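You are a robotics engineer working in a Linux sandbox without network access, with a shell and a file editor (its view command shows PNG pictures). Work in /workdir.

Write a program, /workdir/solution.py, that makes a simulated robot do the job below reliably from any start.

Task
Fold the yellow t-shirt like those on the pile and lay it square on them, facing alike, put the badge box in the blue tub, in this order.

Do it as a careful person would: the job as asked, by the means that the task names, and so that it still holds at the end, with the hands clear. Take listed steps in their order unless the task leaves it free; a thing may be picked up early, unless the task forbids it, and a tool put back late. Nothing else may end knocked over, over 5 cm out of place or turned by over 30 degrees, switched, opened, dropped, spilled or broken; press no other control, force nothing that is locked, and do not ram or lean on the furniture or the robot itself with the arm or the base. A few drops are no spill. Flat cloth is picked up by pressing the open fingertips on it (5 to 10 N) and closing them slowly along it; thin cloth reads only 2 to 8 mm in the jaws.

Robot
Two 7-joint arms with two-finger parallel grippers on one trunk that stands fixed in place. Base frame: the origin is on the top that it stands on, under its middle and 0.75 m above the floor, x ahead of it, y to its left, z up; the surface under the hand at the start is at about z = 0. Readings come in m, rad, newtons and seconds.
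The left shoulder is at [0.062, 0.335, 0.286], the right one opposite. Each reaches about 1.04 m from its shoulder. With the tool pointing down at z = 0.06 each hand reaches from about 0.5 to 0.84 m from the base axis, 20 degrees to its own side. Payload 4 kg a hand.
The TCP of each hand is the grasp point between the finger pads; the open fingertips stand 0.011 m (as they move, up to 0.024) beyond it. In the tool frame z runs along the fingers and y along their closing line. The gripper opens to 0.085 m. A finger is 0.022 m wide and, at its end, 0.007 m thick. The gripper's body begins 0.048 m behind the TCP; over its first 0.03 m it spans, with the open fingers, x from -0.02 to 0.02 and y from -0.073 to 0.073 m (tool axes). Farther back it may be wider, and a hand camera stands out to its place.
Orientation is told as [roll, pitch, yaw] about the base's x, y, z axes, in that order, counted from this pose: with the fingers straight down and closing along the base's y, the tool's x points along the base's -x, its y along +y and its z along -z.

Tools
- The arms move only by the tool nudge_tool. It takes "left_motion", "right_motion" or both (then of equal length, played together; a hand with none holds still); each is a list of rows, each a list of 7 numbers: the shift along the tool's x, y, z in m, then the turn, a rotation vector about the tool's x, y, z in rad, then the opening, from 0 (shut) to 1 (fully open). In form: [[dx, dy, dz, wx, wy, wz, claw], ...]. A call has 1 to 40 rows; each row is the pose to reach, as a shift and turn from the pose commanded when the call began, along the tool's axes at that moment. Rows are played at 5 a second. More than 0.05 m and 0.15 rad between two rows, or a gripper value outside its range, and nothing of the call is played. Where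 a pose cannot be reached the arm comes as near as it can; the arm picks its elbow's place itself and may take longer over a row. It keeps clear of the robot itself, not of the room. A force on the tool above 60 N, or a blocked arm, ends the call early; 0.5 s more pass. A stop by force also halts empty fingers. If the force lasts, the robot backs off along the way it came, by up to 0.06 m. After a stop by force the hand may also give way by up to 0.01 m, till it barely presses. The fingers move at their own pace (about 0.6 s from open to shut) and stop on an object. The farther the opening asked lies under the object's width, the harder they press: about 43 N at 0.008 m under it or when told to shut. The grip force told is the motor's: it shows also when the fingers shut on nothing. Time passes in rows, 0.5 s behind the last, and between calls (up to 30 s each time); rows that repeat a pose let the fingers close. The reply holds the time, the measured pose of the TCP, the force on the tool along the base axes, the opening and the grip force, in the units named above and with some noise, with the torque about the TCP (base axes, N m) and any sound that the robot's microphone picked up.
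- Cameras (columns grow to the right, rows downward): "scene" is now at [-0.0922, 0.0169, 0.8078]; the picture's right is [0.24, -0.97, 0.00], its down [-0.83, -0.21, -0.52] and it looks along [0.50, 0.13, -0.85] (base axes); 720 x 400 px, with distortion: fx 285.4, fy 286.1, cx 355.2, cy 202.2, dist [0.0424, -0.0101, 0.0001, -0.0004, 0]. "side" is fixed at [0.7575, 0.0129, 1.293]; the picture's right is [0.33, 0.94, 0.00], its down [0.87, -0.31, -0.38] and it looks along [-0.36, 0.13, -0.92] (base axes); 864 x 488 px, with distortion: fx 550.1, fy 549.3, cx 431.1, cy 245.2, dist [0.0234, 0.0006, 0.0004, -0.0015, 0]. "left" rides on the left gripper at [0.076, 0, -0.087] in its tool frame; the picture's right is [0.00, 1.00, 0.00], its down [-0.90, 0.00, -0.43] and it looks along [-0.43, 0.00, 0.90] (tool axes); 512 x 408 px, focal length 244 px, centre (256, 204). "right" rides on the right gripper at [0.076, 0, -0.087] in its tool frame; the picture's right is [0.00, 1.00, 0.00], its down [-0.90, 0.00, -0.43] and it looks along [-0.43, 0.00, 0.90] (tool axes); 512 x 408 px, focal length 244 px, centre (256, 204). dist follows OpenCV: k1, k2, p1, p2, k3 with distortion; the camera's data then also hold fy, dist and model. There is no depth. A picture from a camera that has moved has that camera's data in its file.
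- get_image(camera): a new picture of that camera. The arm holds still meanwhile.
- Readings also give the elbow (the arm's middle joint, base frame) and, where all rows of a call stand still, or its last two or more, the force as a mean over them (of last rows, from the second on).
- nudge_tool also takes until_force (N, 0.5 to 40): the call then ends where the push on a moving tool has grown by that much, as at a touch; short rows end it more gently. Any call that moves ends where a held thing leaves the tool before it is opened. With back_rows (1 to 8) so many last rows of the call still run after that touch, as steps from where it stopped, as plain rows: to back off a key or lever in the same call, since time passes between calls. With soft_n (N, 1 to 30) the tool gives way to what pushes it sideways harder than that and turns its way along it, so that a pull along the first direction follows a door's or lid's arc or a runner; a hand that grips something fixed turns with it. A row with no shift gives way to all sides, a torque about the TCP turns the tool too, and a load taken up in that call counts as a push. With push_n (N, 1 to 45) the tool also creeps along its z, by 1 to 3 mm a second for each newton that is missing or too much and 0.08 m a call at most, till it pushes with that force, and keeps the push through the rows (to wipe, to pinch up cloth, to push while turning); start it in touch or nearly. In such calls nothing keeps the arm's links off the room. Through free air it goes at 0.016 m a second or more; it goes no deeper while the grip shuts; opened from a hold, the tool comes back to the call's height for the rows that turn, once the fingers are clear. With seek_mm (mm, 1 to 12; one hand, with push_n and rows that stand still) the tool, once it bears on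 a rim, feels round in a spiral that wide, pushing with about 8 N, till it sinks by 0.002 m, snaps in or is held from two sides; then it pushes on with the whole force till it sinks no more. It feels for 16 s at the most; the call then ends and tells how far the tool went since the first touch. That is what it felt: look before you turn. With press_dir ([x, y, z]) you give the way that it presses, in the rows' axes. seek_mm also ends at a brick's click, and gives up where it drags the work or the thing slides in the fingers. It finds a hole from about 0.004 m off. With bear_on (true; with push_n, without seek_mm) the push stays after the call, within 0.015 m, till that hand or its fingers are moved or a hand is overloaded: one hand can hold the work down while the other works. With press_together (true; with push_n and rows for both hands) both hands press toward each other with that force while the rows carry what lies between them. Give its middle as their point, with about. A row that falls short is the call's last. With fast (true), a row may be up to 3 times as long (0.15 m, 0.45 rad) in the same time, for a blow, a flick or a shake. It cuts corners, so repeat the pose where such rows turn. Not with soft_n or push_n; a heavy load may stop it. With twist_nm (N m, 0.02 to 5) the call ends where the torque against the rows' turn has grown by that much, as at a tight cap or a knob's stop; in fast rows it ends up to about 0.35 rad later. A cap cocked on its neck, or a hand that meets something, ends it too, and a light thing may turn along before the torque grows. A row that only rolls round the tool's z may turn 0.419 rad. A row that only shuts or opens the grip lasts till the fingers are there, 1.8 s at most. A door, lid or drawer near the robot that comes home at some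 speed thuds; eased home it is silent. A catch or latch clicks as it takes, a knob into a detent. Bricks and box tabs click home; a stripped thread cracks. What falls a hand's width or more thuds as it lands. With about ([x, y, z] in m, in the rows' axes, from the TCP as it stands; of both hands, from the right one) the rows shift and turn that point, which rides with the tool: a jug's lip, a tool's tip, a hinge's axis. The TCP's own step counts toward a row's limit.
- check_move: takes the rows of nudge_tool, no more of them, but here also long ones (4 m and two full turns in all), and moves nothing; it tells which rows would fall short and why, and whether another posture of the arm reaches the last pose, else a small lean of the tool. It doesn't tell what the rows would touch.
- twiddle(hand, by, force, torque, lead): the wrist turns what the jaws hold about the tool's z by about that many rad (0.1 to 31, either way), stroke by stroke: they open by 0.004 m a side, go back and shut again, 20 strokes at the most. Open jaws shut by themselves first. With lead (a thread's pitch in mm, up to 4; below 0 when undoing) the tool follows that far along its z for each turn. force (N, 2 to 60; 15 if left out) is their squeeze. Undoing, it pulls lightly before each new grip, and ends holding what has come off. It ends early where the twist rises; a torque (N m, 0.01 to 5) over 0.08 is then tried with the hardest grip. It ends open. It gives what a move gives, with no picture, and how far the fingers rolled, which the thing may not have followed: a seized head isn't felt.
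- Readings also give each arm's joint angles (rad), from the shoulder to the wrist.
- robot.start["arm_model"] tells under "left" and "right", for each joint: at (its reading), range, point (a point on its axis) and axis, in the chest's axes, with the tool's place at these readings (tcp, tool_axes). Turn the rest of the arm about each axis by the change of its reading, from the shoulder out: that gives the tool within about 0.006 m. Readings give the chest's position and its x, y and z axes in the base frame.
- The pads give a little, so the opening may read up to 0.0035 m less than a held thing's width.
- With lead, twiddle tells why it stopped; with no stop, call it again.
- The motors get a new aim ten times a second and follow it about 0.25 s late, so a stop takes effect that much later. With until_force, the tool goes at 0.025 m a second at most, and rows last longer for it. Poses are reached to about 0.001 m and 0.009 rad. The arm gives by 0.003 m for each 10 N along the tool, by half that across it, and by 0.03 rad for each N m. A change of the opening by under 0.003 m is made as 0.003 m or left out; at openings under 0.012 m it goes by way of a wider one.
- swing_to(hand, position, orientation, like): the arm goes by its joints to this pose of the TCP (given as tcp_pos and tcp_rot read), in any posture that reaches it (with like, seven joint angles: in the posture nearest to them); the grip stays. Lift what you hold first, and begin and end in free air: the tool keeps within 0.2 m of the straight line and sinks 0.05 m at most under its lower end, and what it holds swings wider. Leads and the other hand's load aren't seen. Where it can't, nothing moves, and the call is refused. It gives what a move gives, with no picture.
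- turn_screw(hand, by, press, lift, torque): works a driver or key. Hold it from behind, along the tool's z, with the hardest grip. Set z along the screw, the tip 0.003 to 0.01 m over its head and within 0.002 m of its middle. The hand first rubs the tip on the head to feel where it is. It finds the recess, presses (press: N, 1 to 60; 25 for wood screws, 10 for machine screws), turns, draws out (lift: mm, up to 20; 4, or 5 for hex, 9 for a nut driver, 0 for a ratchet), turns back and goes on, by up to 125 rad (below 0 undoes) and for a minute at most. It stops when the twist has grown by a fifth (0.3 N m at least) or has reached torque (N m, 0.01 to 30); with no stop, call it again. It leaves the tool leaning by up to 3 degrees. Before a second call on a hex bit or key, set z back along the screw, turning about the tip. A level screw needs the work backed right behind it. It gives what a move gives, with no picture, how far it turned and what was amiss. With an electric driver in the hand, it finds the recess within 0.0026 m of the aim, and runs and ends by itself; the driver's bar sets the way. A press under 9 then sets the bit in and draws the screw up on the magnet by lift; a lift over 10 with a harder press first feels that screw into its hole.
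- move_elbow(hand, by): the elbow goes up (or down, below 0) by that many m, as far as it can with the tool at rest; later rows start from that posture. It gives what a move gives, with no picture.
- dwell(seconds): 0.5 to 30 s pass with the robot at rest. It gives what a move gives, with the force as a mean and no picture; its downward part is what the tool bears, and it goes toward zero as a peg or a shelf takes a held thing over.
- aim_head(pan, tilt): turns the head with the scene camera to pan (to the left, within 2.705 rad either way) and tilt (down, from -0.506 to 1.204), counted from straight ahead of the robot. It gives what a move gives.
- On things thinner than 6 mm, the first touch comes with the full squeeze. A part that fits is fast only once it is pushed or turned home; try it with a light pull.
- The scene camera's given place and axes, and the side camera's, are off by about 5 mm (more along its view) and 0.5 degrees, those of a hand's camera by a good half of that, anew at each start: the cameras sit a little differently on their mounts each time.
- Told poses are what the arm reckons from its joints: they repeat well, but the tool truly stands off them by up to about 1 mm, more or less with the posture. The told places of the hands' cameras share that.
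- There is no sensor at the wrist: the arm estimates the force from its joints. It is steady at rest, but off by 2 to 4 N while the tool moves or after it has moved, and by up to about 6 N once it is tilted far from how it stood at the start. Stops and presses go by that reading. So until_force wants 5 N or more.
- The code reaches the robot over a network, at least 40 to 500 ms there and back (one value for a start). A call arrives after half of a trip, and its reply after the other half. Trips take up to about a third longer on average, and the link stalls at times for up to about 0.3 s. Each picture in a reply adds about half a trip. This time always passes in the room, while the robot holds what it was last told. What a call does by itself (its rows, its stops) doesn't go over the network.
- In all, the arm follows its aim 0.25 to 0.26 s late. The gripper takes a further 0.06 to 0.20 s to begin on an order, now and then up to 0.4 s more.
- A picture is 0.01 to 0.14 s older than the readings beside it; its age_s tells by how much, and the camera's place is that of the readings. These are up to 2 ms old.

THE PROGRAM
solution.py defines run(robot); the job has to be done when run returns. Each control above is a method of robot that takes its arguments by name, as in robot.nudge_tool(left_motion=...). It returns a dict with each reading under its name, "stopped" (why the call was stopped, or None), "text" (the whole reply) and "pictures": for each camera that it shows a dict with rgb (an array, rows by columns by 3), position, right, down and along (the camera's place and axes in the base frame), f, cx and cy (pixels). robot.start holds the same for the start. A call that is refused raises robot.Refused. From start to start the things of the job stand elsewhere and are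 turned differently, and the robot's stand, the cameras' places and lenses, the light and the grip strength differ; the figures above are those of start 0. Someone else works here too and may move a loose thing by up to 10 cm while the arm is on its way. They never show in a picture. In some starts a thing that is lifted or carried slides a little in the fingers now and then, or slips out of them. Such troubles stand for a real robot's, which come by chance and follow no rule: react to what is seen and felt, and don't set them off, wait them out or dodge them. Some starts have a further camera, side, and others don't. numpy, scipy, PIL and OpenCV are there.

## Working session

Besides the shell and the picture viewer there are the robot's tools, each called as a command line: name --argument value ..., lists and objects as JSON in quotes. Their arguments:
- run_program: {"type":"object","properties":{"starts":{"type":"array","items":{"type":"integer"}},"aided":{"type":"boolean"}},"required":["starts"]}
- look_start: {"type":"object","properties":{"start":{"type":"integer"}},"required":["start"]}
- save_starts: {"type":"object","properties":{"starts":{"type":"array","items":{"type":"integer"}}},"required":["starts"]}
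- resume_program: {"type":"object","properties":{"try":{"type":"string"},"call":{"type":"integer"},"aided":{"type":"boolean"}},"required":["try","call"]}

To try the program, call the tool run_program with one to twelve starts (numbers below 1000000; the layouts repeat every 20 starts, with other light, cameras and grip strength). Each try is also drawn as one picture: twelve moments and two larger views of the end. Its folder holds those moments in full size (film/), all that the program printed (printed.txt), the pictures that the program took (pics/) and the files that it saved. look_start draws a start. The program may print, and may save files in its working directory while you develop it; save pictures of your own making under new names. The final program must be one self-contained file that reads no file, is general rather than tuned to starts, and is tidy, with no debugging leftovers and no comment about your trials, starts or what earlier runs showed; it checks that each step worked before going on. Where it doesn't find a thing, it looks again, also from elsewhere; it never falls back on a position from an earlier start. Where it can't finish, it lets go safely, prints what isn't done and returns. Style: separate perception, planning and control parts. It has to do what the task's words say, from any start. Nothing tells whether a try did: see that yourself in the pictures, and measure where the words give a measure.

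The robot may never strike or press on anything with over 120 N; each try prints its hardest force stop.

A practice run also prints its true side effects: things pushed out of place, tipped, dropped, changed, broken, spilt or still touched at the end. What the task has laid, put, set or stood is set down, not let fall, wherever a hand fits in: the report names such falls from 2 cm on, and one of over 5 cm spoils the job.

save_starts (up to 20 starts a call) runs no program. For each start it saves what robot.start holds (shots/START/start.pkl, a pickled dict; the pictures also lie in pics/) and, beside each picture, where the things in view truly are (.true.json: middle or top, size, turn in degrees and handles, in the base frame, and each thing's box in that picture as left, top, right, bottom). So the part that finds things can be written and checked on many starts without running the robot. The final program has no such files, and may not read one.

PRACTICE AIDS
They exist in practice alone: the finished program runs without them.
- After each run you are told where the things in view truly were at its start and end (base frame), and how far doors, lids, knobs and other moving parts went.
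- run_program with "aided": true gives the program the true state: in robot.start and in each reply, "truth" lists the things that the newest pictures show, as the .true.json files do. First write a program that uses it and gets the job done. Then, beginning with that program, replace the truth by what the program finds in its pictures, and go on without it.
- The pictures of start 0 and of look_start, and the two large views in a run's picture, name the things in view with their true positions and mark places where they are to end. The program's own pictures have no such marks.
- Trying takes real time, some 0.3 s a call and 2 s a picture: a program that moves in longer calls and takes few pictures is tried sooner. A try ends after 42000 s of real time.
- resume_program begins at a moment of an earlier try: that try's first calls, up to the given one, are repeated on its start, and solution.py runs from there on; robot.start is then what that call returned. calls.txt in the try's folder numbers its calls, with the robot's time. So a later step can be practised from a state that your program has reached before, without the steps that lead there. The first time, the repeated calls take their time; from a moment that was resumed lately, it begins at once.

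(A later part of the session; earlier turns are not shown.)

run_program --starts '[108,35,4,30,100,101,102,104,105,107,109,111]' --aided true

```text
start 108: the program ran to its end; ended at 255 s after 122 calls; force stops 1, the hardest at 60 N; side effects: none; picture: runs/022_start108/film.png
truly, at the start (base frame, m): yellow t-shirt middle [0.391, -0.126, 0.05], its own corners (two of the hem, then the upper outer ends) [[0.354, -0.225, 0.006], [0.37, -0.194, 0.006], [0.435, -0.221, 0.035], [0.422, -0.221, 0.008]], the middle of its top edge [0.411, -0.066, 0.083], 12% lying open; badge box middle [0.653, 0.507, 0.019], turned -117.0 degrees; fair tub top [0.662, 0.683, 0.004], turned 94.0 degrees; shirt basket middle [0.397, -0.123, 0.03], turned 93.0 degrees; yellow plug middle [0.147, 0.425, 0.012], turned -91.0 degrees
truly, at the end (base frame, m): yellow t-shirt middle [0.391, -0.126, 0.05], its own corners (two of the hem, then the upper outer ends) [[0.354, -0.225, 0.006], [0.37, -0.194, 0.006], [0.435, -0.221, 0.035], [0.422, -0.221, 0.008]], the middle of its top edge [0.411, -0.066, 0.083], 12% lying open; badge box middle [0.66, 0.511, 0.019], turned -120.0 degrees; fair tub top [0.662, 0.683, 0.004], turned 94.0 degrees; folded yellow t-shirt middle [0.396, 0.708, 0.035], turned 92.0 degrees; folded yellow t-shirt middle [0.391, 0.706, 0.015], turned 89.0 degrees; shirt board middle [0.402, 0.724, 0.003], turned 90.0 degrees; shirt basket middle [0.397, -0.123, 0.03], turned 93.0 degrees

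start 35: the program ran to its end; ended at 241 s after 116 calls; force stops 0; side effects: fair tub was pushed out of place; picture: runs/022_start35/film.png
truly, at the start (base frame, m): yellow t-shirt middle [0.389, -0.115, 0.05], its own corners (two of the hem, then the upper outer ends) [[0.346, -0.211, 0.006], [0.364, -0.181, 0.006], [0.428, -0.212, 0.035], [0.414, -0.21, 0.008]], the middle of its top edge [0.412, -0.056, 0.083], 12% lying open; badge box middle [0.657, 0.534, 0.019], turned -2.0 degrees; fair tub top [0.656, 0.684, 0.004], turned 83.0 degrees; shirt basket middle [0.395, -0.111, 0.03], turned 89.0 degrees; helper tray middle [0.657, 0.534, 0.005], turned -6.0 degrees
truly, at the end (base frame, m): yellow t-shirt middle [0.389, -0.115, 0.05], its own corners (two of the hem, then the upper outer ends) [[0.346, -0.211, 0.006], [0.364, -0.181, 0.006], [0.428, -0.212, 0.035], [0.414, -0.21, 0.008]], the middle of its top edge [0.412, -0.056, 0.083], 12% lying open; badge box middle [0.657, 0.534, 0.019], turned -2.0 degrees; fair tub top [0.689, 0.76, 0.004], turned 44.0 degrees; folded yellow t-shirt middle [0.392, 0.716, 0.035], turned 93.0 degrees; folded yellow t-shirt middle [0.389, 0.715, 0.015], turned 90.0 degrees; shirt board middle [0.399, 0.726, 0.003], turned 90.0 degrees; shirt basket middle [0.395, -0.111, 0.03], turned 89.0 degrees

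start 4: the program ran to its end; ended at 234 s after 116 calls; force stops 0; side effects: fair tub was pushed out of place; picture: runs/022_start4/film.png
truly, at the start (base frame, m): yellow t-shirt middle [0.409, -0.108, 0.05], its own corners (two of the hem, then the upper outer ends) [[0.365, -0.204, 0.006], [0.383, -0.174, 0.006], [0.446, -0.206, 0.035], [0.432, -0.205, 0.008]], the middle of its top edge [0.433, -0.05, 0.083], 13% lying open; badge box middle [0.661, 0.517, 0.019], turned 67.0 degrees; fair tub top [0.647, 0.7, 0.004], turned 90.0 degrees; shirt basket middle [0.415, -0.105, 0.03], turned 88.0 degrees; helper tray middle [0.661, 0.517, 0.005], turned 63.0 degrees; folded yellow t-shirt middle [0.377, 0.726, 0.035], turned 92.0 degrees; folded yellow t-shirt middle [0.371, 0.721, 0.015], turned 89.0 degrees; shirt board middle [0.378, 0.724, 0.003], turned 91.0 degrees; blue tub middle [0.647, 0.7, 0.018], turned 90.0 degrees; yellow plug middle [0.147, 0.425, 0.012], turned -91.0 degrees
truly, at the end (base frame, m): yellow t-shirt middle [0.409, -0.108, 0.05], its own corners (two of the hem, then the upper outer ends) [[0.365, -0.204, 0.006], [0.383, -0.174, 0.006], [0.446, -0.206, 0.035], [0.432, -0.205, 0.008]], the middle of its top edge [0.433, -0.05, 0.083], 13% lying open; badge box middle [0.663, 0.519, 0.019], turned 66.0 degrees; fair tub top [0.696, 0.811, 0.004], turned 33.0 degrees; folded yellow t-shirt middle [0.398, 0.71, 0.035], turned 92.0 degrees; folded yellow t-shirt middle [0.394, 0.712, 0.015], turned 89.0 degrees; shirt board middle [0.405, 0.726, 0.003], turned 89.0 degrees; shirt basket middle [0.415, -0.105, 0.03], turned 88.0 degrees

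start 30: the program ran to its end; ended at 303 s after 128 calls; force stops 0; side effects: helper tray was pushed out of place; picture: runs/022_start30/film.png
truly, at the start (base frame, m): yellow t-shirt middle [0.395, -0.095, 0.05], its own corners (two of the hem, then the upper outer ends) [[0.361, -0.195, 0.006], [0.376, -0.163, 0.006], [0.442, -0.189, 0.035], [0.428, -0.188, 0.008]], the middle of its top edge [0.413, -0.034, 0.083], 12% lying open; badge box middle [0.631, 0.458, 0.019], turned 125.0 degrees; fair tub top [0.665, 0.683, 0.004], turned 90.0 degrees; helper tray middle [0.631, 0.458, 0.005], turned 121.0 degrees; shirt basket middle [0.401, -0.091, 0.03], turned 94.0 degrees; folded yellow t-shirt middle [0.376, 0.732, 0.035], turned 91.0 degrees; folded yellow t-shirt middle [0.37, 0.728, 0.015], turned 89.0 degrees; shirt board middle [0.377, 0.73, 0.003], turned 90.0 degrees; yellow plug middle [0.147, 0.425, 0.012], turned -91.0 degrees; blue tub middle [0.665, 0.683, 0.018], turned 90.0 degrees; blue plug middle [0.113, 0.455, 0.011], turned -178.0 degrees
truly, at the end (base frame, m): yellow t-shirt middle [0.395, -0.095, 0.05], its own corners (two of the hem, then the upper outer ends) [[0.361, -0.195, 0.006], [0.376, -0.163, 0.006], [0.442, -0.189, 0.035], [0.428, -0.188, 0.008]], the middle of its top edge [0.413, -0.034, 0.083], 12% lying open; badge box middle [0.666, 0.523, 0.019], turned 129.0 degrees; fair tub top [0.665, 0.683, 0.004], turned 90.0 degrees; folded yellow t-shirt middle [0.396, 0.712, 0.035], turned 92.0 degrees; folded yellow t-shirt middle [0.392, 0.711, 0.015], turned 89.0 degrees; shirt board middle [0.404, 0.727, 0.003], turned 90.0 degrees; shirt basket middle [0.401, -0.091, 0.03], turned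 94.0 degrees

start 100: the program ran to its end; ended at 288 s after 122 calls; force stops 1, the hardest at 60 N; side effects: none; picture: runs/022_start100/film.png
truly, at the start (base frame, m): yellow t-shirt middle [0.398, -0.129, 0.05], its own corners (two of the hem, then the upper outer ends) [[0.357, -0.226, 0.006], [0.374, -0.195, 0.006], [0.438, -0.226, 0.035], [0.425, -0.224, 0.008]], the middle of its top edge [0.42, -0.07, 0.083], 13% lying open; badge box middle [0.669, 0.55, 0.019], turned 81.0 degrees; fair tub top [0.657, 0.706, 0.004], turned 88.0 degrees; shirt basket middle [0.404, -0.125, 0.03], turned 90.0 degrees; folded yellow t-shirt middle [0.376, 0.734, 0.035], turned 93.0 degrees; folded yellow t-shirt middle [0.372, 0.728, 0.015], turned 90.0 degrees; helper tray middle [0.669, 0.55, 0.005], turned 77.0 degrees; shirt board middle [0.378, 0.732, 0.003], turned 91.0 degrees; blue tub middle [0.657, 0.706, 0.018], turned 88.0 degrees
truly, at the end (base frame, m): yellow t-shirt middle [0.398, -0.129, 0.05], its own corners (two of the hem, then the upper outer ends) [[0.357, -0.226, 0.006], [0.374, -0.195, 0.006], [0.438, -0.226, 0.035], [0.425, -0.224, 0.008]], the middle of its top edge [0.42, -0.07, 0.083], 13% lying open; badge box middle [0.669, 0.55, 0.019], turned 81.0 degrees; fair tub top [0.657, 0.706, 0.004], turned 88.0 degrees; folded yellow t-shirt middle [0.379, 0.736, 0.035], turned 91.0 degrees; folded yellow t-shirt middle [0.376, 0.735, 0.015], turned 88.0 degrees; shirt board middle [0.382, 0.728, 0.003], turned 89.0 degrees; shirt basket middle [0.404, -0.125, 0.03], turned 90.0 degrees

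start 101: the program ran to its end; ended at 230 s after 116 calls; force stops 0; side effects: fair tub was pushed out of place; picture: runs/022_start101/film.png
truly, at the start (base frame, m): yellow t-shirt middle [0.404, -0.097, 0.05], its own corners (two of the hem, then the upper outer ends) [[0.369, -0.196, 0.006], [0.384, -0.164, 0.006], [0.45, -0.191, 0.035], [0.436, -0.19, 0.008]], the middle of its top edge [0.423, -0.036, 0.083], 12% lying open; badge box middle [0.652, 0.503, 0.019], turned 80.0 degrees; fair tub top [0.647, 0.7, 0.004], turned 90.0 degrees; shirt basket middle [0.41, -0.093, 0.03], turned 94.0 degrees; folded yellow t-shirt middle [0.376, 0.732, 0.035], turned 91.0 degrees; folded yellow t-shirt middle [0.37, 0.728, 0.015], turned 89.0 degrees; shirt board middle [0.377, 0.73, 0.003], turned 90.0 degrees; helper tray middle [0.652, 0.503, 0.005], turned 76.0 degrees; blue tub middle [0.647, 0.7, 0.018], turned 90.0 degrees; yellow lead middle [0.147, 0.635, 0.007]; yellow plug middle [0.147, 0.425, 0.012], turned -91.0 degrees; blue plug middle [0.113, 0.455, 0.011], turned -178.0 degrees; blue lead middle [0.113, 0.665, 0.007]
truly, at the end (base frame, m): yellow t-shirt middle [0.404, -0.097, 0.05], its own corners (two of the hem, then the upper outer ends) [[0.369, -0.196, 0.006], [0.384, -0.164, 0.006], [0.45, -0.191, 0.035], [0.436, -0.19, 0.008]], the middle of its top edge [0.423, -0.036, 0.083], 12% lying open; badge box middle [0.653, 0.504, 0.019], turned 79.0 degrees; fair tub top [0.693, 0.81, 0.004], turned 33.0 degrees; folded yellow t-shirt middle [0.395, 0.72, 0.035], turned 94.0 degrees; folded yellow t-shirt middle [0.394, 0.717, 0.015], turned 91.0 degrees; shirt board middle [0.403, 0.729, 0.003], turned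 90.0 degrees; shirt basket middle [0.41, -0.093, 0.03], turned 94.0 degrees

start 102: the program ran to its end; ended at 272 s after 116 calls; force stops 0; side effects: none; picture: runs/022_start102/film.png
truly, at the start (base frame, m): yellow t-shirt middle [0.404, -0.115, 0.05], its own corners (two of the hem, then the upper outer ends) [[0.373, -0.215, 0.006], [0.387, -0.183, 0.006], [0.453, -0.207, 0.035], [0.44, -0.207, 0.008]], the middle of its top edge [0.421, -0.054, 0.083], 12% lying open; badge box middle [0.677, 0.514, 0.019], turned -174.0 degrees; fair tub top [0.647, 0.695, 0.004], turned 93.0 degrees; shirt basket middle [0.41, -0.111, 0.03], turned 96.0 degrees; folded yellow t-shirt middle [0.376, 0.732, 0.035], turned 91.0 degrees; folded yellow t-shirt middle [0.37, 0.728, 0.015], turned 89.0 degrees; yellow plug middle [0.147, 0.425, 0.012], turned -91.0 degrees; shirt board middle [0.377, 0.73, 0.003], turned 90.0 degrees; blue plug middle [0.113, 0.455, 0.011], turned -178.0 degrees; yellow lead middle [0.147, 0.635, 0.007]; helper tray middle [0.677, 0.514, 0.005], turned -178.0 degrees; grey plug middle [0.079, 0.435, 0.011], turned -178.0 degrees; blue lead middle [0.113, 0.665, 0.007]
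truly, at the end (base frame, m): yellow t-shirt middle [0.404, -0.115, 0.05], its own corners (two of the hem, then the upper outer ends) [[0.373, -0.215, 0.006], [0.387, -0.183, 0.006], [0.453, -0.207, 0.035], [0.44, -0.207, 0.008]], the middle of its top edge [0.421, -0.054, 0.083], 12% lying open; badge box middle [0.677, 0.514, 0.019], turned -174.0 degrees; fair tub top [0.648, 0.696, 0.004], turned 92.0 degrees; folded yellow t-shirt middle [0.392, 0.738, 0.035], turned 93.0 degrees; folded yellow t-shirt middle [0.388, 0.735, 0.015], turned 90.0 degrees; shirt board middle [0.394, 0.73, 0.003], turned 90.0 degrees; shirt basket middle [0.41, -0.111, 0.03], turned 96.0 degrees

start 104: the program ran to its end; ended at 247 s after 122 calls; force stops 1, the hardest at 60 N; side effects: fair tub was pushed out of place; picture: runs/022_start104/film.png
truly, at the start (base frame, m): yellow t-shirt middle [0.409, -0.108, 0.05], its own corners (two of the hem, then the upper outer ends) [[0.365, -0.204, 0.006], [0.383, -0.174, 0.006], [0.446, -0.206, 0.035], [0.432, -0.205, 0.008]], the middle of its top edge [0.433, -0.05, 0.083], 13% lying open; badge box middle [0.661, 0.517, 0.019], turned 67.0 degrees; fair tub top [0.647, 0.7, 0.004], turned 90.0 degrees; shirt basket middle [0.415, -0.105, 0.03], turned 88.0 degrees; folded yellow t-shirt middle [0.377, 0.726, 0.035], turned 92.0 degrees; folded yellow t-shirt middle [0.371, 0.721, 0.015], turned 89.0 degrees; helper tray middle [0.661, 0.517, 0.005], turned 63.0 degrees; shirt board middle [0.378, 0.724, 0.003], turned 91.0 degrees; yellow plug middle [0.147, 0.425, 0.012], turned -91.0 degrees
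truly, at the end (base frame, m): yellow t-shirt middle [0.409, -0.108, 0.05], its own corners (two of the hem, then the upper outer ends) [[0.365, -0.204, 0.006], [0.383, -0.174, 0.006], [0.446, -0.206, 0.035], [0.432, -0.205, 0.008]], the middle of its top edge [0.433, -0.05, 0.083], 13% lying open; badge box middle [0.661, 0.517, 0.019], turned 67.0 degrees; fair tub top [0.68, 0.772, 0.004], turned 61.0 degrees; folded yellow t-shirt middle [0.396, 0.73, 0.035], turned 91.0 degrees; folded yellow t-shirt middle [0.392, 0.728, 0.015], turned 89.0 degrees; shirt board middle [0.398, 0.723, 0.003], turned 90.0 degrees; shirt basket middle [0.415, -0.105, 0.03], turned 88.0 degrees

start 105: the program ran to its end; ended at 255 s after 116 calls; force stops 0; side effects: none; picture: runs/022_start105/film.png
truly, at the start (base frame, m): yellow t-shirt middle [0.386, -0.144, 0.05], its own corners (two of the hem, then the upper outer ends) [[0.344, -0.241, 0.006], [0.362, -0.21, 0.006], [0.426, -0.241, 0.035], [0.412, -0.239, 0.008]], the middle of its top edge [0.408, -0.085, 0.083], 13% lying open; badge box middle [0.651, 0.481, 0.019], turned -113.0 degrees; fair tub top [0.659, 0.703, 0.004], turned 97.0 degrees; shirt basket middle [0.392, -0.14, 0.03], turned 90.0 degrees; yellow plug middle [0.147, 0.425, 0.012], turned -91.0 degrees
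truly, at the end (base frame, m): yellow t-shirt middle [0.386, -0.144, 0.05], its own corners (two of the hem, then the upper outer ends) [[0.344, -0.241, 0.006], [0.362, -0.21, 0.006], [0.426, -0.241, 0.035], [0.412, -0.239, 0.008]], the middle of its top edge [0.408, -0.085, 0.083], 13% lying open; badge box middle [0.661, 0.48, 0.019], turned -110.0 degrees; fair tub top [0.662, 0.706, 0.004], turned 94.0 degrees; folded yellow t-shirt middle [0.401, 0.721, 0.035], turned 92.0 degrees; folded yellow t-shirt middle [0.397, 0.72, 0.015], turned 89.0 degrees; shirt board middle [0.406, 0.728, 0.003], turned 90.0 degrees; shirt basket middle [0.392, -0.14, 0.03], turned 90.0 degrees

start 107: the program ran to its end; ended at 259 s after 128 calls; force stops 0; side effects: helper tray was pushed out of place; picture: runs/022_start107/film.png
truly, at the start (base frame, m): yellow t-shirt middle [0.404, -0.125, 0.05], its own corners (two of the hem, then the upper outer ends) [[0.358, -0.22, 0.006], [0.377, -0.19, 0.006], [0.439, -0.223, 0.035], [0.426, -0.221, 0.008]], the middle of its top edge [0.429, -0.067, 0.083], 12% lying open; badge box middle [0.653, 0.451, 0.019], turned 50.0 degrees; fair tub top [0.66, 0.702, 0.004], turned 94.0 degrees; shirt basket middle [0.41, -0.121, 0.03], turned 87.0 degrees; helper tray middle [0.653, 0.451, 0.005], turned 46.0 degrees; folded yellow t-shirt middle [0.376, 0.732, 0.035], turned 91.0 degrees; folded yellow t-shirt middle [0.37, 0.728, 0.015], turned 89.0 degrees
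truly, at the end (base frame, m): yellow t-shirt middle [0.404, -0.125, 0.05], its own corners (two of the hem, then the upper outer ends) [[0.358, -0.22, 0.006], [0.377, -0.19, 0.006], [0.439, -0.223, 0.035], [0.426, -0.221, 0.008]], the middle of its top edge [0.429, -0.067, 0.083], 12% lying open; badge box middle [0.669, 0.547, 0.019], turned 48.0 degrees; fair tub top [0.666, 0.708, 0.004], turned 91.0 degrees; folded yellow t-shirt middle [0.406, 0.713, 0.035], turned 91.0 degrees; folded yellow t-shirt middle [0.402, 0.713, 0.015], turned 88.0 degrees; shirt board middle [0.412, 0.727, 0.003], turned 90.0 degrees; shirt basket middle [0.41, -0.121, 0.03], turned 87.0 degrees

start 109: the program ran to its end; ended at 272 s after 116 calls; force stops 0; side effects: fair tub was pushed out of place; picture: runs/022_start109/film.png
truly, at the start (base frame, m): yellow t-shirt middle [0.404, -0.114, 0.05], its own corners (two of the hem, then the upper outer ends) [[0.368, -0.214, 0.006], [0.384, -0.182, 0.006], [0.449, -0.209, 0.035], [0.436, -0.208, 0.008]], the middle of its top edge [0.423, -0.054, 0.083], 12% lying open; badge box middle [0.657, 0.537, 0.019], turned -82.0 degrees; fair tub top [0.649, 0.695, 0.004], turned 94.0 degrees; shirt basket middle [0.41, -0.111, 0.03], turned 93.0 degrees; folded yellow t-shirt middle [0.376, 0.732, 0.035], turned 91.0 degrees; folded yellow t-shirt middle [0.37, 0.728, 0.015], turned 89.0 degrees; helper tray middle [0.657, 0.537, 0.005], turned -86.0 degrees; shirt board middle [0.377, 0.73, 0.003], turned 90.0 degrees
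truly, at the end (base frame, m): yellow t-shirt middle [0.404, -0.114, 0.05], its own corners (two of the hem, then the upper outer ends) [[0.368, -0.214, 0.006], [0.384, -0.182, 0.006], [0.449, -0.209, 0.035], [0.436, -0.208, 0.008]], the middle of its top edge [0.423, -0.054, 0.083], 12% lying open; badge box middle [0.657, 0.537, 0.019], turned -82.0 degrees; fair tub top [0.689, 0.784, 0.004], turned 56.0 degrees; folded yellow t-shirt middle [0.396, 0.717, 0.035], turned 94.0 degrees; folded yellow t-shirt middle [0.394, 0.715, 0.015], turned 90.0 degrees; shirt board middle [0.404, 0.726, 0.003], turned 90.0 degrees; shirt basket middle [0.41, -0.111, 0.03], turned 93.0 degrees

start 111: the program ran to its end; ended at 233 s after 116 calls; force stops 0; side effects: none; picture: runs/022_start111/film.png
truly, at the start (base frame, m): yellow t-shirt middle [0.4, -0.131, 0.05], its own corners (two of the hem, then the upper outer ends) [[0.352, -0.224, 0.006], [0.371, -0.195, 0.006], [0.433, -0.23, 0.035], [0.419, -0.228, 0.008]], the middle of its top edge [0.427, -0.073, 0.083], 12% lying open; badge box middle [0.659, 0.511, 0.019], turned -158.0 degrees; fair tub top [0.671, 0.699, 0.004], turned 90.0 degrees; shirt basket middle [0.407, -0.128, 0.03], turned 86.0 degrees; helper tray middle [0.659, 0.511, 0.005], turned -162.0 degrees
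truly, at the end (base frame, m): yellow t-shirt middle [0.4, -0.131, 0.05], its own corners (two of the hem, then the upper outer ends) [[0.352, -0.224, 0.006], [0.371, -0.195, 0.006], [0.433, -0.23, 0.035], [0.419, -0.228, 0.008]], the middle of its top edge [0.427, -0.073, 0.083], 12% lying open; badge box middle [0.659, 0.511, 0.019], turned -158.0 degrees; fair tub top [0.671, 0.699, 0.004], turned 90.0 degrees; folded yellow t-shirt middle [0.386, 0.737, 0.035], turned 91.0 degrees; folded yellow t-shirt middle [0.383, 0.737, 0.015], turned 87.0 degrees; shirt board middle [0.391, 0.73, 0.003], turned 89.0 degrees; shirt basket middle [0.407, -0.128, 0.03], turned 86.0 degrees
```

```bash
cd /workdir; cp keep/019_start108/solution.py solution.py; cp -r runs/022_* keep/; for l in runs/022_*; do echo == $l; grep -E "^(SLID|RESULT|PRINT|STOPPED|Traceback|END)|Trouble" $l/log.txt | paste - - | cut -c1-170; done
```

```text
== runs/022_start100
SLID -0.0005 z 0.0117 F [-0.3, 4.5, 2.1] None	RESULT -0.0005 out (0.375, 0.402, 90.0, 0.005)
SLID -0.0005 z 0.0113 F [-0.4, -5.1, 3.6] None	RESULT -0.0005 home (0.373, 0.727, 90.0, -0.002)
SLID -0.002 z 0.0116 F [0.2, 4.8, 1.3] None	RESULT -0.002 out (0.373, 0.403, 90.0, 0.007)
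SLID -0.002 z 0.0114 F [-1.6, -7.5, 7.6] None	RESULT -0.002 home (0.373, 0.727, 90.0, -0.001)
SLID 0.0015 z 0.0141 F [-0.3, 4.4, 0.9] None	RESULT 0.0015 out (0.374, 0.402, 90.0, 0.006)
SLID 0.0015 z 0.0129 F [-0.9, -6.4, 2.9] None	RESULT 0.0015 home (0.374, 0.728, 90.0, 0.0)
SLID -0.0005 z 0.0112 F [-0.4, 5.8, 5.1] None	RESULT -0.0005 out (0.374, 0.403, 90.0, 0.011)
SLID -0.0005 z 0.0114 F [-0.1, -7.2, 5.0] None	RESULT -0.0005 home (0.374, 0.728, 90.0, 0.003)
SLID -0.002 z 0.0113 F [0.0, 7.9, 4.9] None	RESULT -0.002 out (0.377, 0.404, 90.0, 0.012)
SLID -0.002 z 0.0113 F [0.1, -0.9, 0.7] stopped in row 12 (left hand): the force on the tool passed its limit at 60 N (the readings are from after the stop); the commande
SLID 0.0015 z 0.0124 F [-0.8, 3.4, 1.8] None	RESULT 0.0015 out (0.379, 0.402, 90.0, 0.014)
SLID 0.0015 z 0.0118 F [1.4, -3.9, 3.3] None	RESULT 0.0015 home (0.382, 0.728, 89.0, 0.007)
END 287.1 Sat Jan  2 22:04:04 2027	
== runs/022_start101
SLID -0.002 z 0.0111 F [-1.4, 7.3, 6.0] None	RESULT -0.002 out (0.376, 0.402, 90.0, 0.008)
SLID -0.002 z 0.0107 F [-2.2, -10.2, 10.3] None	RESULT -0.002 home (0.376, 0.727, 90.0, -0.003)
SLID 0.0015 z 0.0149 F [-2.2, 6.0, 3.1] None	RESULT 0.0015 out (0.376, 0.404, 90.0, 0.005)
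SLID 0.0015 z 0.0117 F [0.5, -4.2, 1.4] None	RESULT 0.0015 home (0.375, 0.73, 90.0, -0.006)
SLID -0.0005 z 0.012 F [-1.0, 5.5, 1.7] None	RESULT -0.0005 out (0.378, 0.403, 90.0, 0.002)
SLID -0.0005 z 0.011 F [-3.2, -5.2, 2.0] None	RESULT -0.0005 home (0.379, 0.729, 90.0, -0.007)
SLID -0.002 z 0.0126 F [-0.5, 6.6, 3.3] None	RESULT -0.002 out (0.383, 0.404, 91.0, 0.001)
SLID -0.002 z 0.0108 F [-3.4, -11.6, 11.4] None	RESULT -0.002 home (0.389, 0.727, 89.0, -0.008)
SLID 0.0015 z 0.0136 F [-1.5, 7.3, 1.8] None	RESULT 0.0015 out (0.393, 0.403, 90.0, -0.001)
SLID 0.0015 z 0.0128 F [-1.7, -5.4, 2.7] None	RESULT 0.0015 home (0.398, 0.729, 89.0, -0.011)
SLID -0.0005 z 0.012 F [-1.3, 6.3, 1.7] None	RESULT -0.0005 out (0.401, 0.403, 90.0, -0.003)
SLID -0.0005 z 0.0109 F [-0.9, -7.2, 3.1] None	RESULT -0.0005 home (0.403, 0.729, 90.0, -0.012)
END 229.5 Sat Jan  2 22:04:02 2027	
== runs/022_start102
SLID 0.0015 z 0.0138 F [0.0, 4.5, 1.7] None	RESULT 0.0015 out (0.379, 0.403, 91.0, 0.004)
SLID 0.0015 z 0.0132 F [0.5, -4.9, 1.7] None	RESULT 0.0015 home (0.381, 0.731, 90.0, -0.001)
SLID -0.0005 z 0.0112 F [0.5, 7.7, 2.9] None	RESULT -0.0005 out (0.382, 0.403, 90.0, 0.006)
SLID -0.0005 z 0.0111 F [2.2, -3.0, 4.6] None	RESULT -0.0005 home (0.383, 0.731, 90.0, 0.0)
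SLID -0.002 z 0.011 F [3.2, 6.4, 1.3] None	RESULT -0.002 out (0.385, 0.404, 90.0, 0.007)
SLID -0.002 z 0.0107 F [4.1, -6.4, 3.6] None	RESULT -0.002 home (0.385, 0.73, 90.0, 0.0)
SLID 0.0015 z 0.0148 F [2.4, 5.0, 3.8] None	RESULT 0.0015 out (0.387, 0.403, 90.0, 0.007)
SLID 0.0015 z 0.0123 F [1.0, -4.9, 1.5] None	RESULT 0.0015 home (0.389, 0.731, 90.0, 0.0)
SLID -0.0005 z 0.0115 F [4.0, 4.4, -0.6] None	RESULT -0.0005 out (0.392, 0.403, 90.0, 0.009)
SLID -0.0005 z 0.0112 F [1.3, -3.9, 3.3] None	RESULT -0.0005 home (0.393, 0.731, 90.0, 0.004)
SLID -0.002 z 0.0109 F [0.7, 5.1, 1.1] None	RESULT -0.002 out (0.393, 0.403, 90.0, 0.011)
SLID -0.002 z 0.0107 F [1.6, -8.6, 8.1] None	RESULT -0.002 home (0.394, 0.73, 90.0, 0.005)
END 271.6 Sat Jan  2 22:03:44 2027	
== runs/022_start104
SLID -0.002 z 0.0109 F [1.1, 7.9, 3.3] None	RESULT -0.002 out (0.378, 0.403, 90.0, 0.006)
SLID -0.002 z 0.0108 F [-0.4, -8.8, 9.8] None	RESULT -0.002 home (0.38, 0.722, 90.0, 0.0)
SLID 0.0015 z 0.0146 F [2.0, 5.8, -0.1] None	RESULT 0.0015 out (0.381, 0.404, 90.0, 0.008)
SLID 0.0015 z 0.0125 F [-0.4, 0.3, -1.2] stopped in row 15 (left hand): the force on the tool passed its limit at 60 N (the readings are from after the stop); the command
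SLID -0.0005 z 0.0124 F [0.1, 6.3, -0.7] None	RESULT -0.0005 out (0.382, 0.402, 90.0, 0.011)
SLID -0.0005 z 0.0108 F [-0.2, -7.0, 2.3] None	RESULT -0.0005 home (0.384, 0.722, 89.0, 0.004)
SLID -0.002 z 0.0111 F [-1.2, 7.0, 1.7] None	RESULT -0.002 out (0.389, 0.403, 90.0, 0.012)
SLID -0.002 z 0.011 F [1.0, -7.6, 5.4] None	RESULT -0.002 home (0.39, 0.722, 90.0, 0.005)
SLID 0.0015 z 0.0144 F [1.2, 6.2, 0.1] None	RESULT 0.0015 out (0.394, 0.403, 90.0, 0.011)
SLID 0.0015 z 0.0134 F [-1.2, -6.5, 1.5] None	RESULT 0.0015 home (0.396, 0.722, 90.0, 0.005)
SLID -0.0005 z 0.0113 F [0.4, 7.4, 0.6] None	RESULT -0.0005 out (0.396, 0.402, 90.0, 0.012)
SLID -0.0005 z 0.011 F [-0.2, -7.3, 0.8] None	RESULT -0.0005 home (0.398, 0.723, 90.0, 0.005)
END 246.7 Sat Jan  2 22:03:24 2027	
== runs/022_start105
SLID 0.0015 z 0.0132 F [-0.4, 6.7, 3.7] None	RESULT 0.0015 out (0.379, 0.403, 91.0, 0.006)
SLID 0.0015 z 0.0128 F [0.4, -6.1, 1.4] None	RESULT 0.0015 home (0.381, 0.73, 90.0, -0.004)
SLID -0.0005 z 0.0118 F [1.0, 4.3, 1.5] None	RESULT -0.0005 out (0.385, 0.404, 91.0, 0.004)
SLID -0.0005 z 0.0109 F [-0.1, -7.3, 2.2] None	RESULT -0.0005 home (0.388, 0.729, 90.0, -0.005)
SLID -0.002 z 0.0114 F [0.1, 7.1, 5.3] None	RESULT -0.002 out (0.389, 0.404, 90.0, 0.005)
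SLID -0.002 z 0.0109 F [0.2, -7.0, 2.6] None	RESULT -0.002 home (0.39, 0.729, 90.0, -0.005)
SLID 0.0015 z 0.0138 F [2.1, 5.6, 2.4] None	RESULT 0.0015 out (0.393, 0.404, 90.0, 0.002)
SLID 0.0015 z 0.0131 F [1.6, -8.0, 1.3] None	RESULT 0.0015 home (0.394, 0.729, 90.0, -0.009)
SLID -0.0005 z 0.0114 F [-0.5, 5.2, 1.9] None	RESULT -0.0005 out (0.397, 0.404, 90.0, 0.001)
SLID -0.0005 z 0.0116 F [0.5, -7.0, 1.9] None	RESULT -0.0005 home (0.4, 0.729, 90.0, -0.008)
SLID -0.002 z 0.0112 F [-0.6, 5.6, 3.2] None	RESULT -0.002 out (0.405, 0.404, 90.0, 0.001)
SLID -0.002 z 0.0105 F [0.9, -9.6, 6.6] None	RESULT -0.002 home (0.406, 0.728, 90.0, -0.008)
END 255.0 Sat Jan  2 22:03:32 2027	
== runs/022_start107
SLID -0.002 z 0.0111 F [-2.0, 6.6, 0.6] None	RESULT -0.002 out (0.379, 0.403, 90.0, 0.007)
SLID -0.002 z 0.0106 F [-1.9, -8.2, 5.4] None	RESULT -0.002 home (0.383, 0.726, 89.0, -0.003)
SLID 0.0015 z 0.0163 F [-1.4, 3.2, 2.6] None	RESULT 0.0015 out (0.389, 0.402, 91.0, -0.002)
SLID 0.0015 z 0.0137 F [0.3, -6.2, 1.8] None	RESULT 0.0015 home (0.394, 0.727, 90.0, -0.01)
SLID -0.0005 z 0.0127 F [-1.6, 5.9, 0.9] None	RESULT -0.0005 out (0.395, 0.404, 90.0, -0.003)
SLID -0.0005 z 0.011 F [-2.4, -7.8, 2.5] None	RESULT -0.0005 home (0.397, 0.727, 90.0, -0.012)
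SLID -0.002 z 0.0118 F [-1.3, 5.9, 1.2] None	RESULT -0.002 out (0.399, 0.404, 90.0, -0.004)
SLID -0.002 z 0.0107 F [-2.4, -9.3, 5.5] None	RESULT -0.002 home (0.401, 0.726, 90.0, -0.013)
SLID 0.0015 z 0.0132 F [-1.7, 5.5, 3.1] None	RESULT 0.0015 out (0.404, 0.403, 90.0, -0.005)
SLID 0.0015 z 0.0121 F [-2.7, -6.3, 2.3] None	RESULT 0.0015 home (0.405, 0.726, 90.0, -0.014)
SLID -0.0005 z 0.0129 F [-1.6, 5.6, 1.2] None	RESULT -0.0005 out (0.408, 0.404, 91.0, -0.006)
SLID -0.0005 z 0.0109 F [-2.5, -5.9, 2.9] None	RESULT -0.0005 home (0.412, 0.727, 90.0, -0.014)
END 258.9 Sat Jan  2 22:04:14 2027	
== runs/022_start108
SLID 0.0015 z 0.0153 F [-2.4, 2.9, 4.2] None	RESULT 0.0015 out (0.379, 0.401, 90.0, -0.001)
SLID 0.0015 z 0.0135 F [-0.7, -5.2, 2.3] None	RESULT 0.0015 home (0.381, 0.725, 90.0, -0.01)
SLID -0.0005 z 0.0117 F [-1.0, 8.3, 1.9] None	RESULT -0.0005 out (0.382, 0.405, 90.0, -0.002)
SLID -0.0005 z 0.0115 F [-1.1, -6.5, 3.0] None	RESULT -0.0005 home (0.383, 0.725, 90.0, -0.013)
SLID -0.002 z 0.0113 F [-0.4, 7.0, 6.4] None	RESULT -0.002 out (0.385, 0.404, 90.0, -0.004)
SLID -0.002 z 0.0104 F [-0.8, -6.1, 4.3] None	RESULT -0.002 home (0.388, 0.725, 90.0, -0.014)
SLID 0.0015 z 0.0158 F [-0.8, 2.6, 4.3] None	RESULT 0.0015 out (0.391, 0.401, 91.0, -0.011)
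SLID 0.0015 z 0.0129 F [-1.2, -3.9, 2.1] None	RESULT 0.0015 home (0.393, 0.725, 90.0, -0.018)
SLID -0.0005 z 0.0125 F [-1.2, 7.3, 1.4] None	RESULT -0.0005 out (0.395, 0.404, 90.0, -0.01)
SLID -0.0005 z 0.0109 F [-1.1, -4.7, 3.5] None	RESULT -0.0005 home (0.395, 0.725, 90.0, -0.018)
SLID -0.002 z 0.0126 F [-1.3, 7.2, 1.5] None	RESULT -0.002 out (0.399, 0.404, 91.0, -0.01)
SLID -0.002 z 0.0108 F [-0.9, 2.0, 0.0] stopped in row 21 (left hand): the force on the tool passed its limit at 60 N (the readings are from after the stop); the commande
END 254.3 Sat Jan  2 22:04:18 2027	
== runs/022_start109
SLID -0.0005 z 0.0141 F [-0.4, 6.0, 1.6] None	RESULT -0.0005 out (0.378, 0.403, 91.0, 0.006)
SLID -0.0005 z 0.0109 F [0.0, -8.8, 6.8] None	RESULT -0.0005 home (0.382, 0.725, 90.0, -0.003)
SLID -0.002 z 0.011 F [-0.7, 7.0, 2.9] None	RESULT -0.002 out (0.384, 0.404, 90.0, 0.005)
SLID -0.002 z 0.011 F [-0.1, -9.7, 6.8] None	RESULT -0.002 home (0.385, 0.725, 90.0, -0.004)
SLID 0.0015 z 0.0152 F [-0.1, 6.0, 1.8] None	RESULT 0.0015 out (0.389, 0.403, 90.0, 0.003)
SLID 0.0015 z 0.0131 F [-0.2, -6.1, 1.9] None	RESULT 0.0015 home (0.39, 0.726, 90.0, -0.008)
SLID -0.0005 z 0.0138 F [-0.6, 7.3, 1.9] None	RESULT -0.0005 out (0.39, 0.403, 90.0, 0.001)
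SLID -0.0005 z 0.0109 F [0.8, -5.8, 3.9] None	RESULT -0.0005 home (0.392, 0.726, 90.0, -0.008)
SLID -0.002 z 0.0116 F [0.9, 7.6, 1.7] None	RESULT -0.002 out (0.397, 0.403, 91.0, 0.0)
SLID -0.002 z 0.0108 F [-0.5, -6.9, 6.0] None	RESULT -0.002 home (0.399, 0.725, 89.0, -0.009)
SLID 0.0015 z 0.0141 F [0.2, 6.4, 2.7] None	RESULT 0.0015 out (0.402, 0.405, 90.0, -0.003)
SLID 0.0015 z 0.0138 F [1.2, -7.3, 2.9] None	RESULT 0.0015 home (0.404, 0.726, 90.0, -0.011)
END 271.3 Sat Jan  2 22:04:31 2027	
== runs/022_start111
SLID 0.0015 z 0.0134 F [-0.5, 7.3, 1.0] None	RESULT 0.0015 out (0.379, 0.402, 90.0, 0.005)
SLID 0.0015 z 0.0115 F [-1.2, -5.7, 0.7] None	RESULT 0.0015 home (0.38, 0.732, 90.0, -0.002)
SLID -0.0005 z 0.0114 F [-0.4, 5.2, 0.2] None	RESULT -0.0005 out (0.382, 0.402, 90.0, 0.007)
SLID -0.0005 z 0.0109 F [-1.2, -6.4, 2.9] None	RESULT -0.0005 home (0.383, 0.73, 90.0, 0.001)
SLID -0.002 z 0.0109 F [-3.2, 7.5, 3.9] None	RESULT -0.002 out (0.381, 0.404, 90.0, 0.008)
SLID -0.002 z 0.0108 F [-2.1, -8.0, 6.8] None	RESULT -0.002 home (0.381, 0.731, 90.0, 0.001)
SLID 0.0015 z 0.0144 F [-1.4, 6.1, 0.2] None	RESULT 0.0015 out (0.383, 0.403, 90.0, 0.01)
SLID 0.0015 z 0.0118 F [0.4, -4.2, 0.8] None	RESULT 0.0015 home (0.384, 0.732, 90.0, 0.003)
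SLID -0.0005 z 0.0112 F [-0.2, 5.9, 1.6] None	RESULT -0.0005 out (0.384, 0.403, 90.0, 0.011)
SLID -0.0005 z 0.011 F [-0.8, -6.9, 5.0] None	RESULT -0.0005 home (0.385, 0.73, 90.0, 0.005)
SLID -0.002 z 0.0113 F [0.4, 6.8, 1.3] None	RESULT -0.002 out (0.388, 0.403, 90.0, 0.013)
SLID -0.002 z 0.011 F [0.3, -9.3, 9.4] None	RESULT -0.002 home (0.391, 0.73, 89.0, 0.007)
END 232.5 Sat Jan  2 22:03:52 2027	
== runs/022_start30
SLID 0.0015 z 0.0147 F [0.0, 6.2, 1.7] None	RESULT 0.0015 out (0.379, 0.403, 90.0, 0.007)
SLID 0.0015 z 0.0131 F [-0.1, -6.7, 1.1] None	RESULT 0.0015 home (0.382, 0.729, 90.0, -0.004)
SLID -0.0005 z 0.0122 F [-0.4, 7.7, 2.3] None	RESULT -0.0005 out (0.383, 0.404, 90.0, 0.004)
SLID -0.0005 z 0.011 F [1.2, -7.3, 2.7] None	RESULT -0.0005 home (0.388, 0.728, 89.0, -0.006)
SLID -0.002 z 0.0122 F [0.1, 6.8, 1.1] None	RESULT -0.002 out (0.387, 0.403, 90.0, 0.001)
SLID -0.002 z 0.0107 F [0.7, -10.4, 7.5] None	RESULT -0.002 home (0.387, 0.728, 90.0, -0.009)
SLID 0.0015 z 0.0156 F [-0.6, 5.9, 4.4] None	RESULT 0.0015 out (0.391, 0.404, 91.0, -0.008)
SLID 0.0015 z 0.0141 F [0.3, -6.8, 1.9] None	RESULT 0.0015 home (0.393, 0.729, 90.0, -0.016)
SLID -0.0005 z 0.0129 F [0.0, 7.0, 1.8] None	RESULT -0.0005 out (0.397, 0.404, 90.0, -0.007)
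SLID -0.0005 z 0.0119 F [1.5, -9.5, 3.6] None	RESULT -0.0005 home (0.399, 0.729, 90.0, -0.015)
SLID -0.002 z 0.0107 F [2.2, 6.0, 0.7] None	RESULT -0.002 out (0.402, 0.403, 90.0, -0.006)
SLID -0.002 z 0.0107 F [-0.5, -9.8, 10.0] None	RESULT -0.002 home (0.404, 0.727, 90.0, -0.016)
END 302.5 Sat Jan  2 22:04:37 2027	
== runs/022_start35
SLID -0.002 z 0.0109 F [-0.2, 7.5, 2.7] None	RESULT -0.002 out (0.378, 0.404, 90.0, 0.006)
SLID -0.002 z 0.011 F [-0.6, -7.7, 4.4] None	RESULT -0.002 home (0.379, 0.725, 90.0, -0.004)
SLID 0.0015 z 0.014 F [-0.6, 7.8, 1.6] None	RESULT 0.0015 out (0.383, 0.405, 90.0, 0.003)
SLID 0.0015 z 0.0129 F [0.9, -6.8, 1.5] None	RESULT 0.0015 home (0.386, 0.727, 90.0, -0.005)
SLID -0.0005 z 0.0127 F [0.3, 6.9, 1.1] None	RESULT -0.0005 out (0.388, 0.405, 90.0, 0.002)
SLID -0.0005 z 0.0111 F [0.9, -7.0, 1.4] None	RESULT -0.0005 home (0.389, 0.726, 90.0, -0.007)
SLID -0.002 z 0.0109 F [1.6, 7.2, 2.2] None	RESULT -0.002 out (0.394, 0.405, 91.0, 0.001)
SLID -0.002 z 0.0112 F [1.1, -7.4, 2.1] None	RESULT -0.002 home (0.394, 0.726, 90.0, -0.007)
SLID 0.0015 z 0.0161 F [0.8, 6.0, 2.0] None	RESULT 0.0015 out (0.399, 0.404, 91.0, -0.003)
SLID 0.0015 z 0.0121 F [1.3, -7.3, 2.2] None	RESULT 0.0015 home (0.401, 0.726, 90.0, -0.012)
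SLID -0.0005 z 0.012 F [-0.6, 8.0, 1.1] None	RESULT -0.0005 out (0.399, 0.406, 90.0, -0.003)
SLID -0.0005 z 0.011 F [0.3, -7.0, 5.3] None	RESULT -0.0005 home (0.399, 0.726, 90.0, -0.011)
END 240.3 Sat Jan  2 22:03:44 2027	
== runs/022_start4
SLID -0.0005 z 0.012 F [-0.4, 6.5, 4.0] None	RESULT -0.0005 out (0.375, 0.403, 90.0, 0.007)
SLID -0.0005 z 0.0109 F [0.2, -4.8, -0.3] None	RESULT -0.0005 home (0.374, 0.727, 90.0, 0.006)
SLID -0.002 z 0.0115 F [0.4, 7.6, 3.5] None	RESULT -0.002 out (0.375, 0.404, 90.0, 0.012)
SLID -0.002 z 0.01 F [0.3, -8.1, 7.2] None	RESULT -0.002 home (0.376, 0.725, 90.0, 0.002)
SLID 0.0015 z 0.0158 F [0.6, 1.3, 4.0] None	RESULT 0.0015 out (0.381, 0.4, 91.0, 0.004)
SLID 0.0015 z 0.0134 F [1.0, -7.0, 3.5] None	RESULT 0.0015 home (0.388, 0.724, 89.0, -0.005)
SLID -0.0005 z 0.0142 F [0.5, 6.1, 2.0] None	RESULT -0.0005 out (0.393, 0.404, 90.0, 0.001)
SLID -0.0005 z 0.0101 F [0.4, -5.4, 3.8] None	RESULT -0.0005 home (0.395, 0.726, 90.0, -0.008)
SLID -0.002 z 0.0113 F [-0.3, 5.8, 1.7] None	RESULT -0.002 out (0.398, 0.403, 90.0, 0.0)
SLID -0.002 z 0.0101 F [0.9, -6.6, 3.4] None	RESULT -0.002 home (0.4, 0.725, 90.0, -0.01)
SLID 0.0015 z 0.0157 F [0.0, 1.6, 3.6] None	RESULT 0.0015 out (0.401, 0.401, 91.0, -0.005)
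SLID 0.0015 z 0.0121 F [1.8, -7.0, 2.1] None	RESULT 0.0015 home (0.405, 0.726, 89.0, -0.014)
END 233.4 Sat Jan  2 22:02:56 2027	
```

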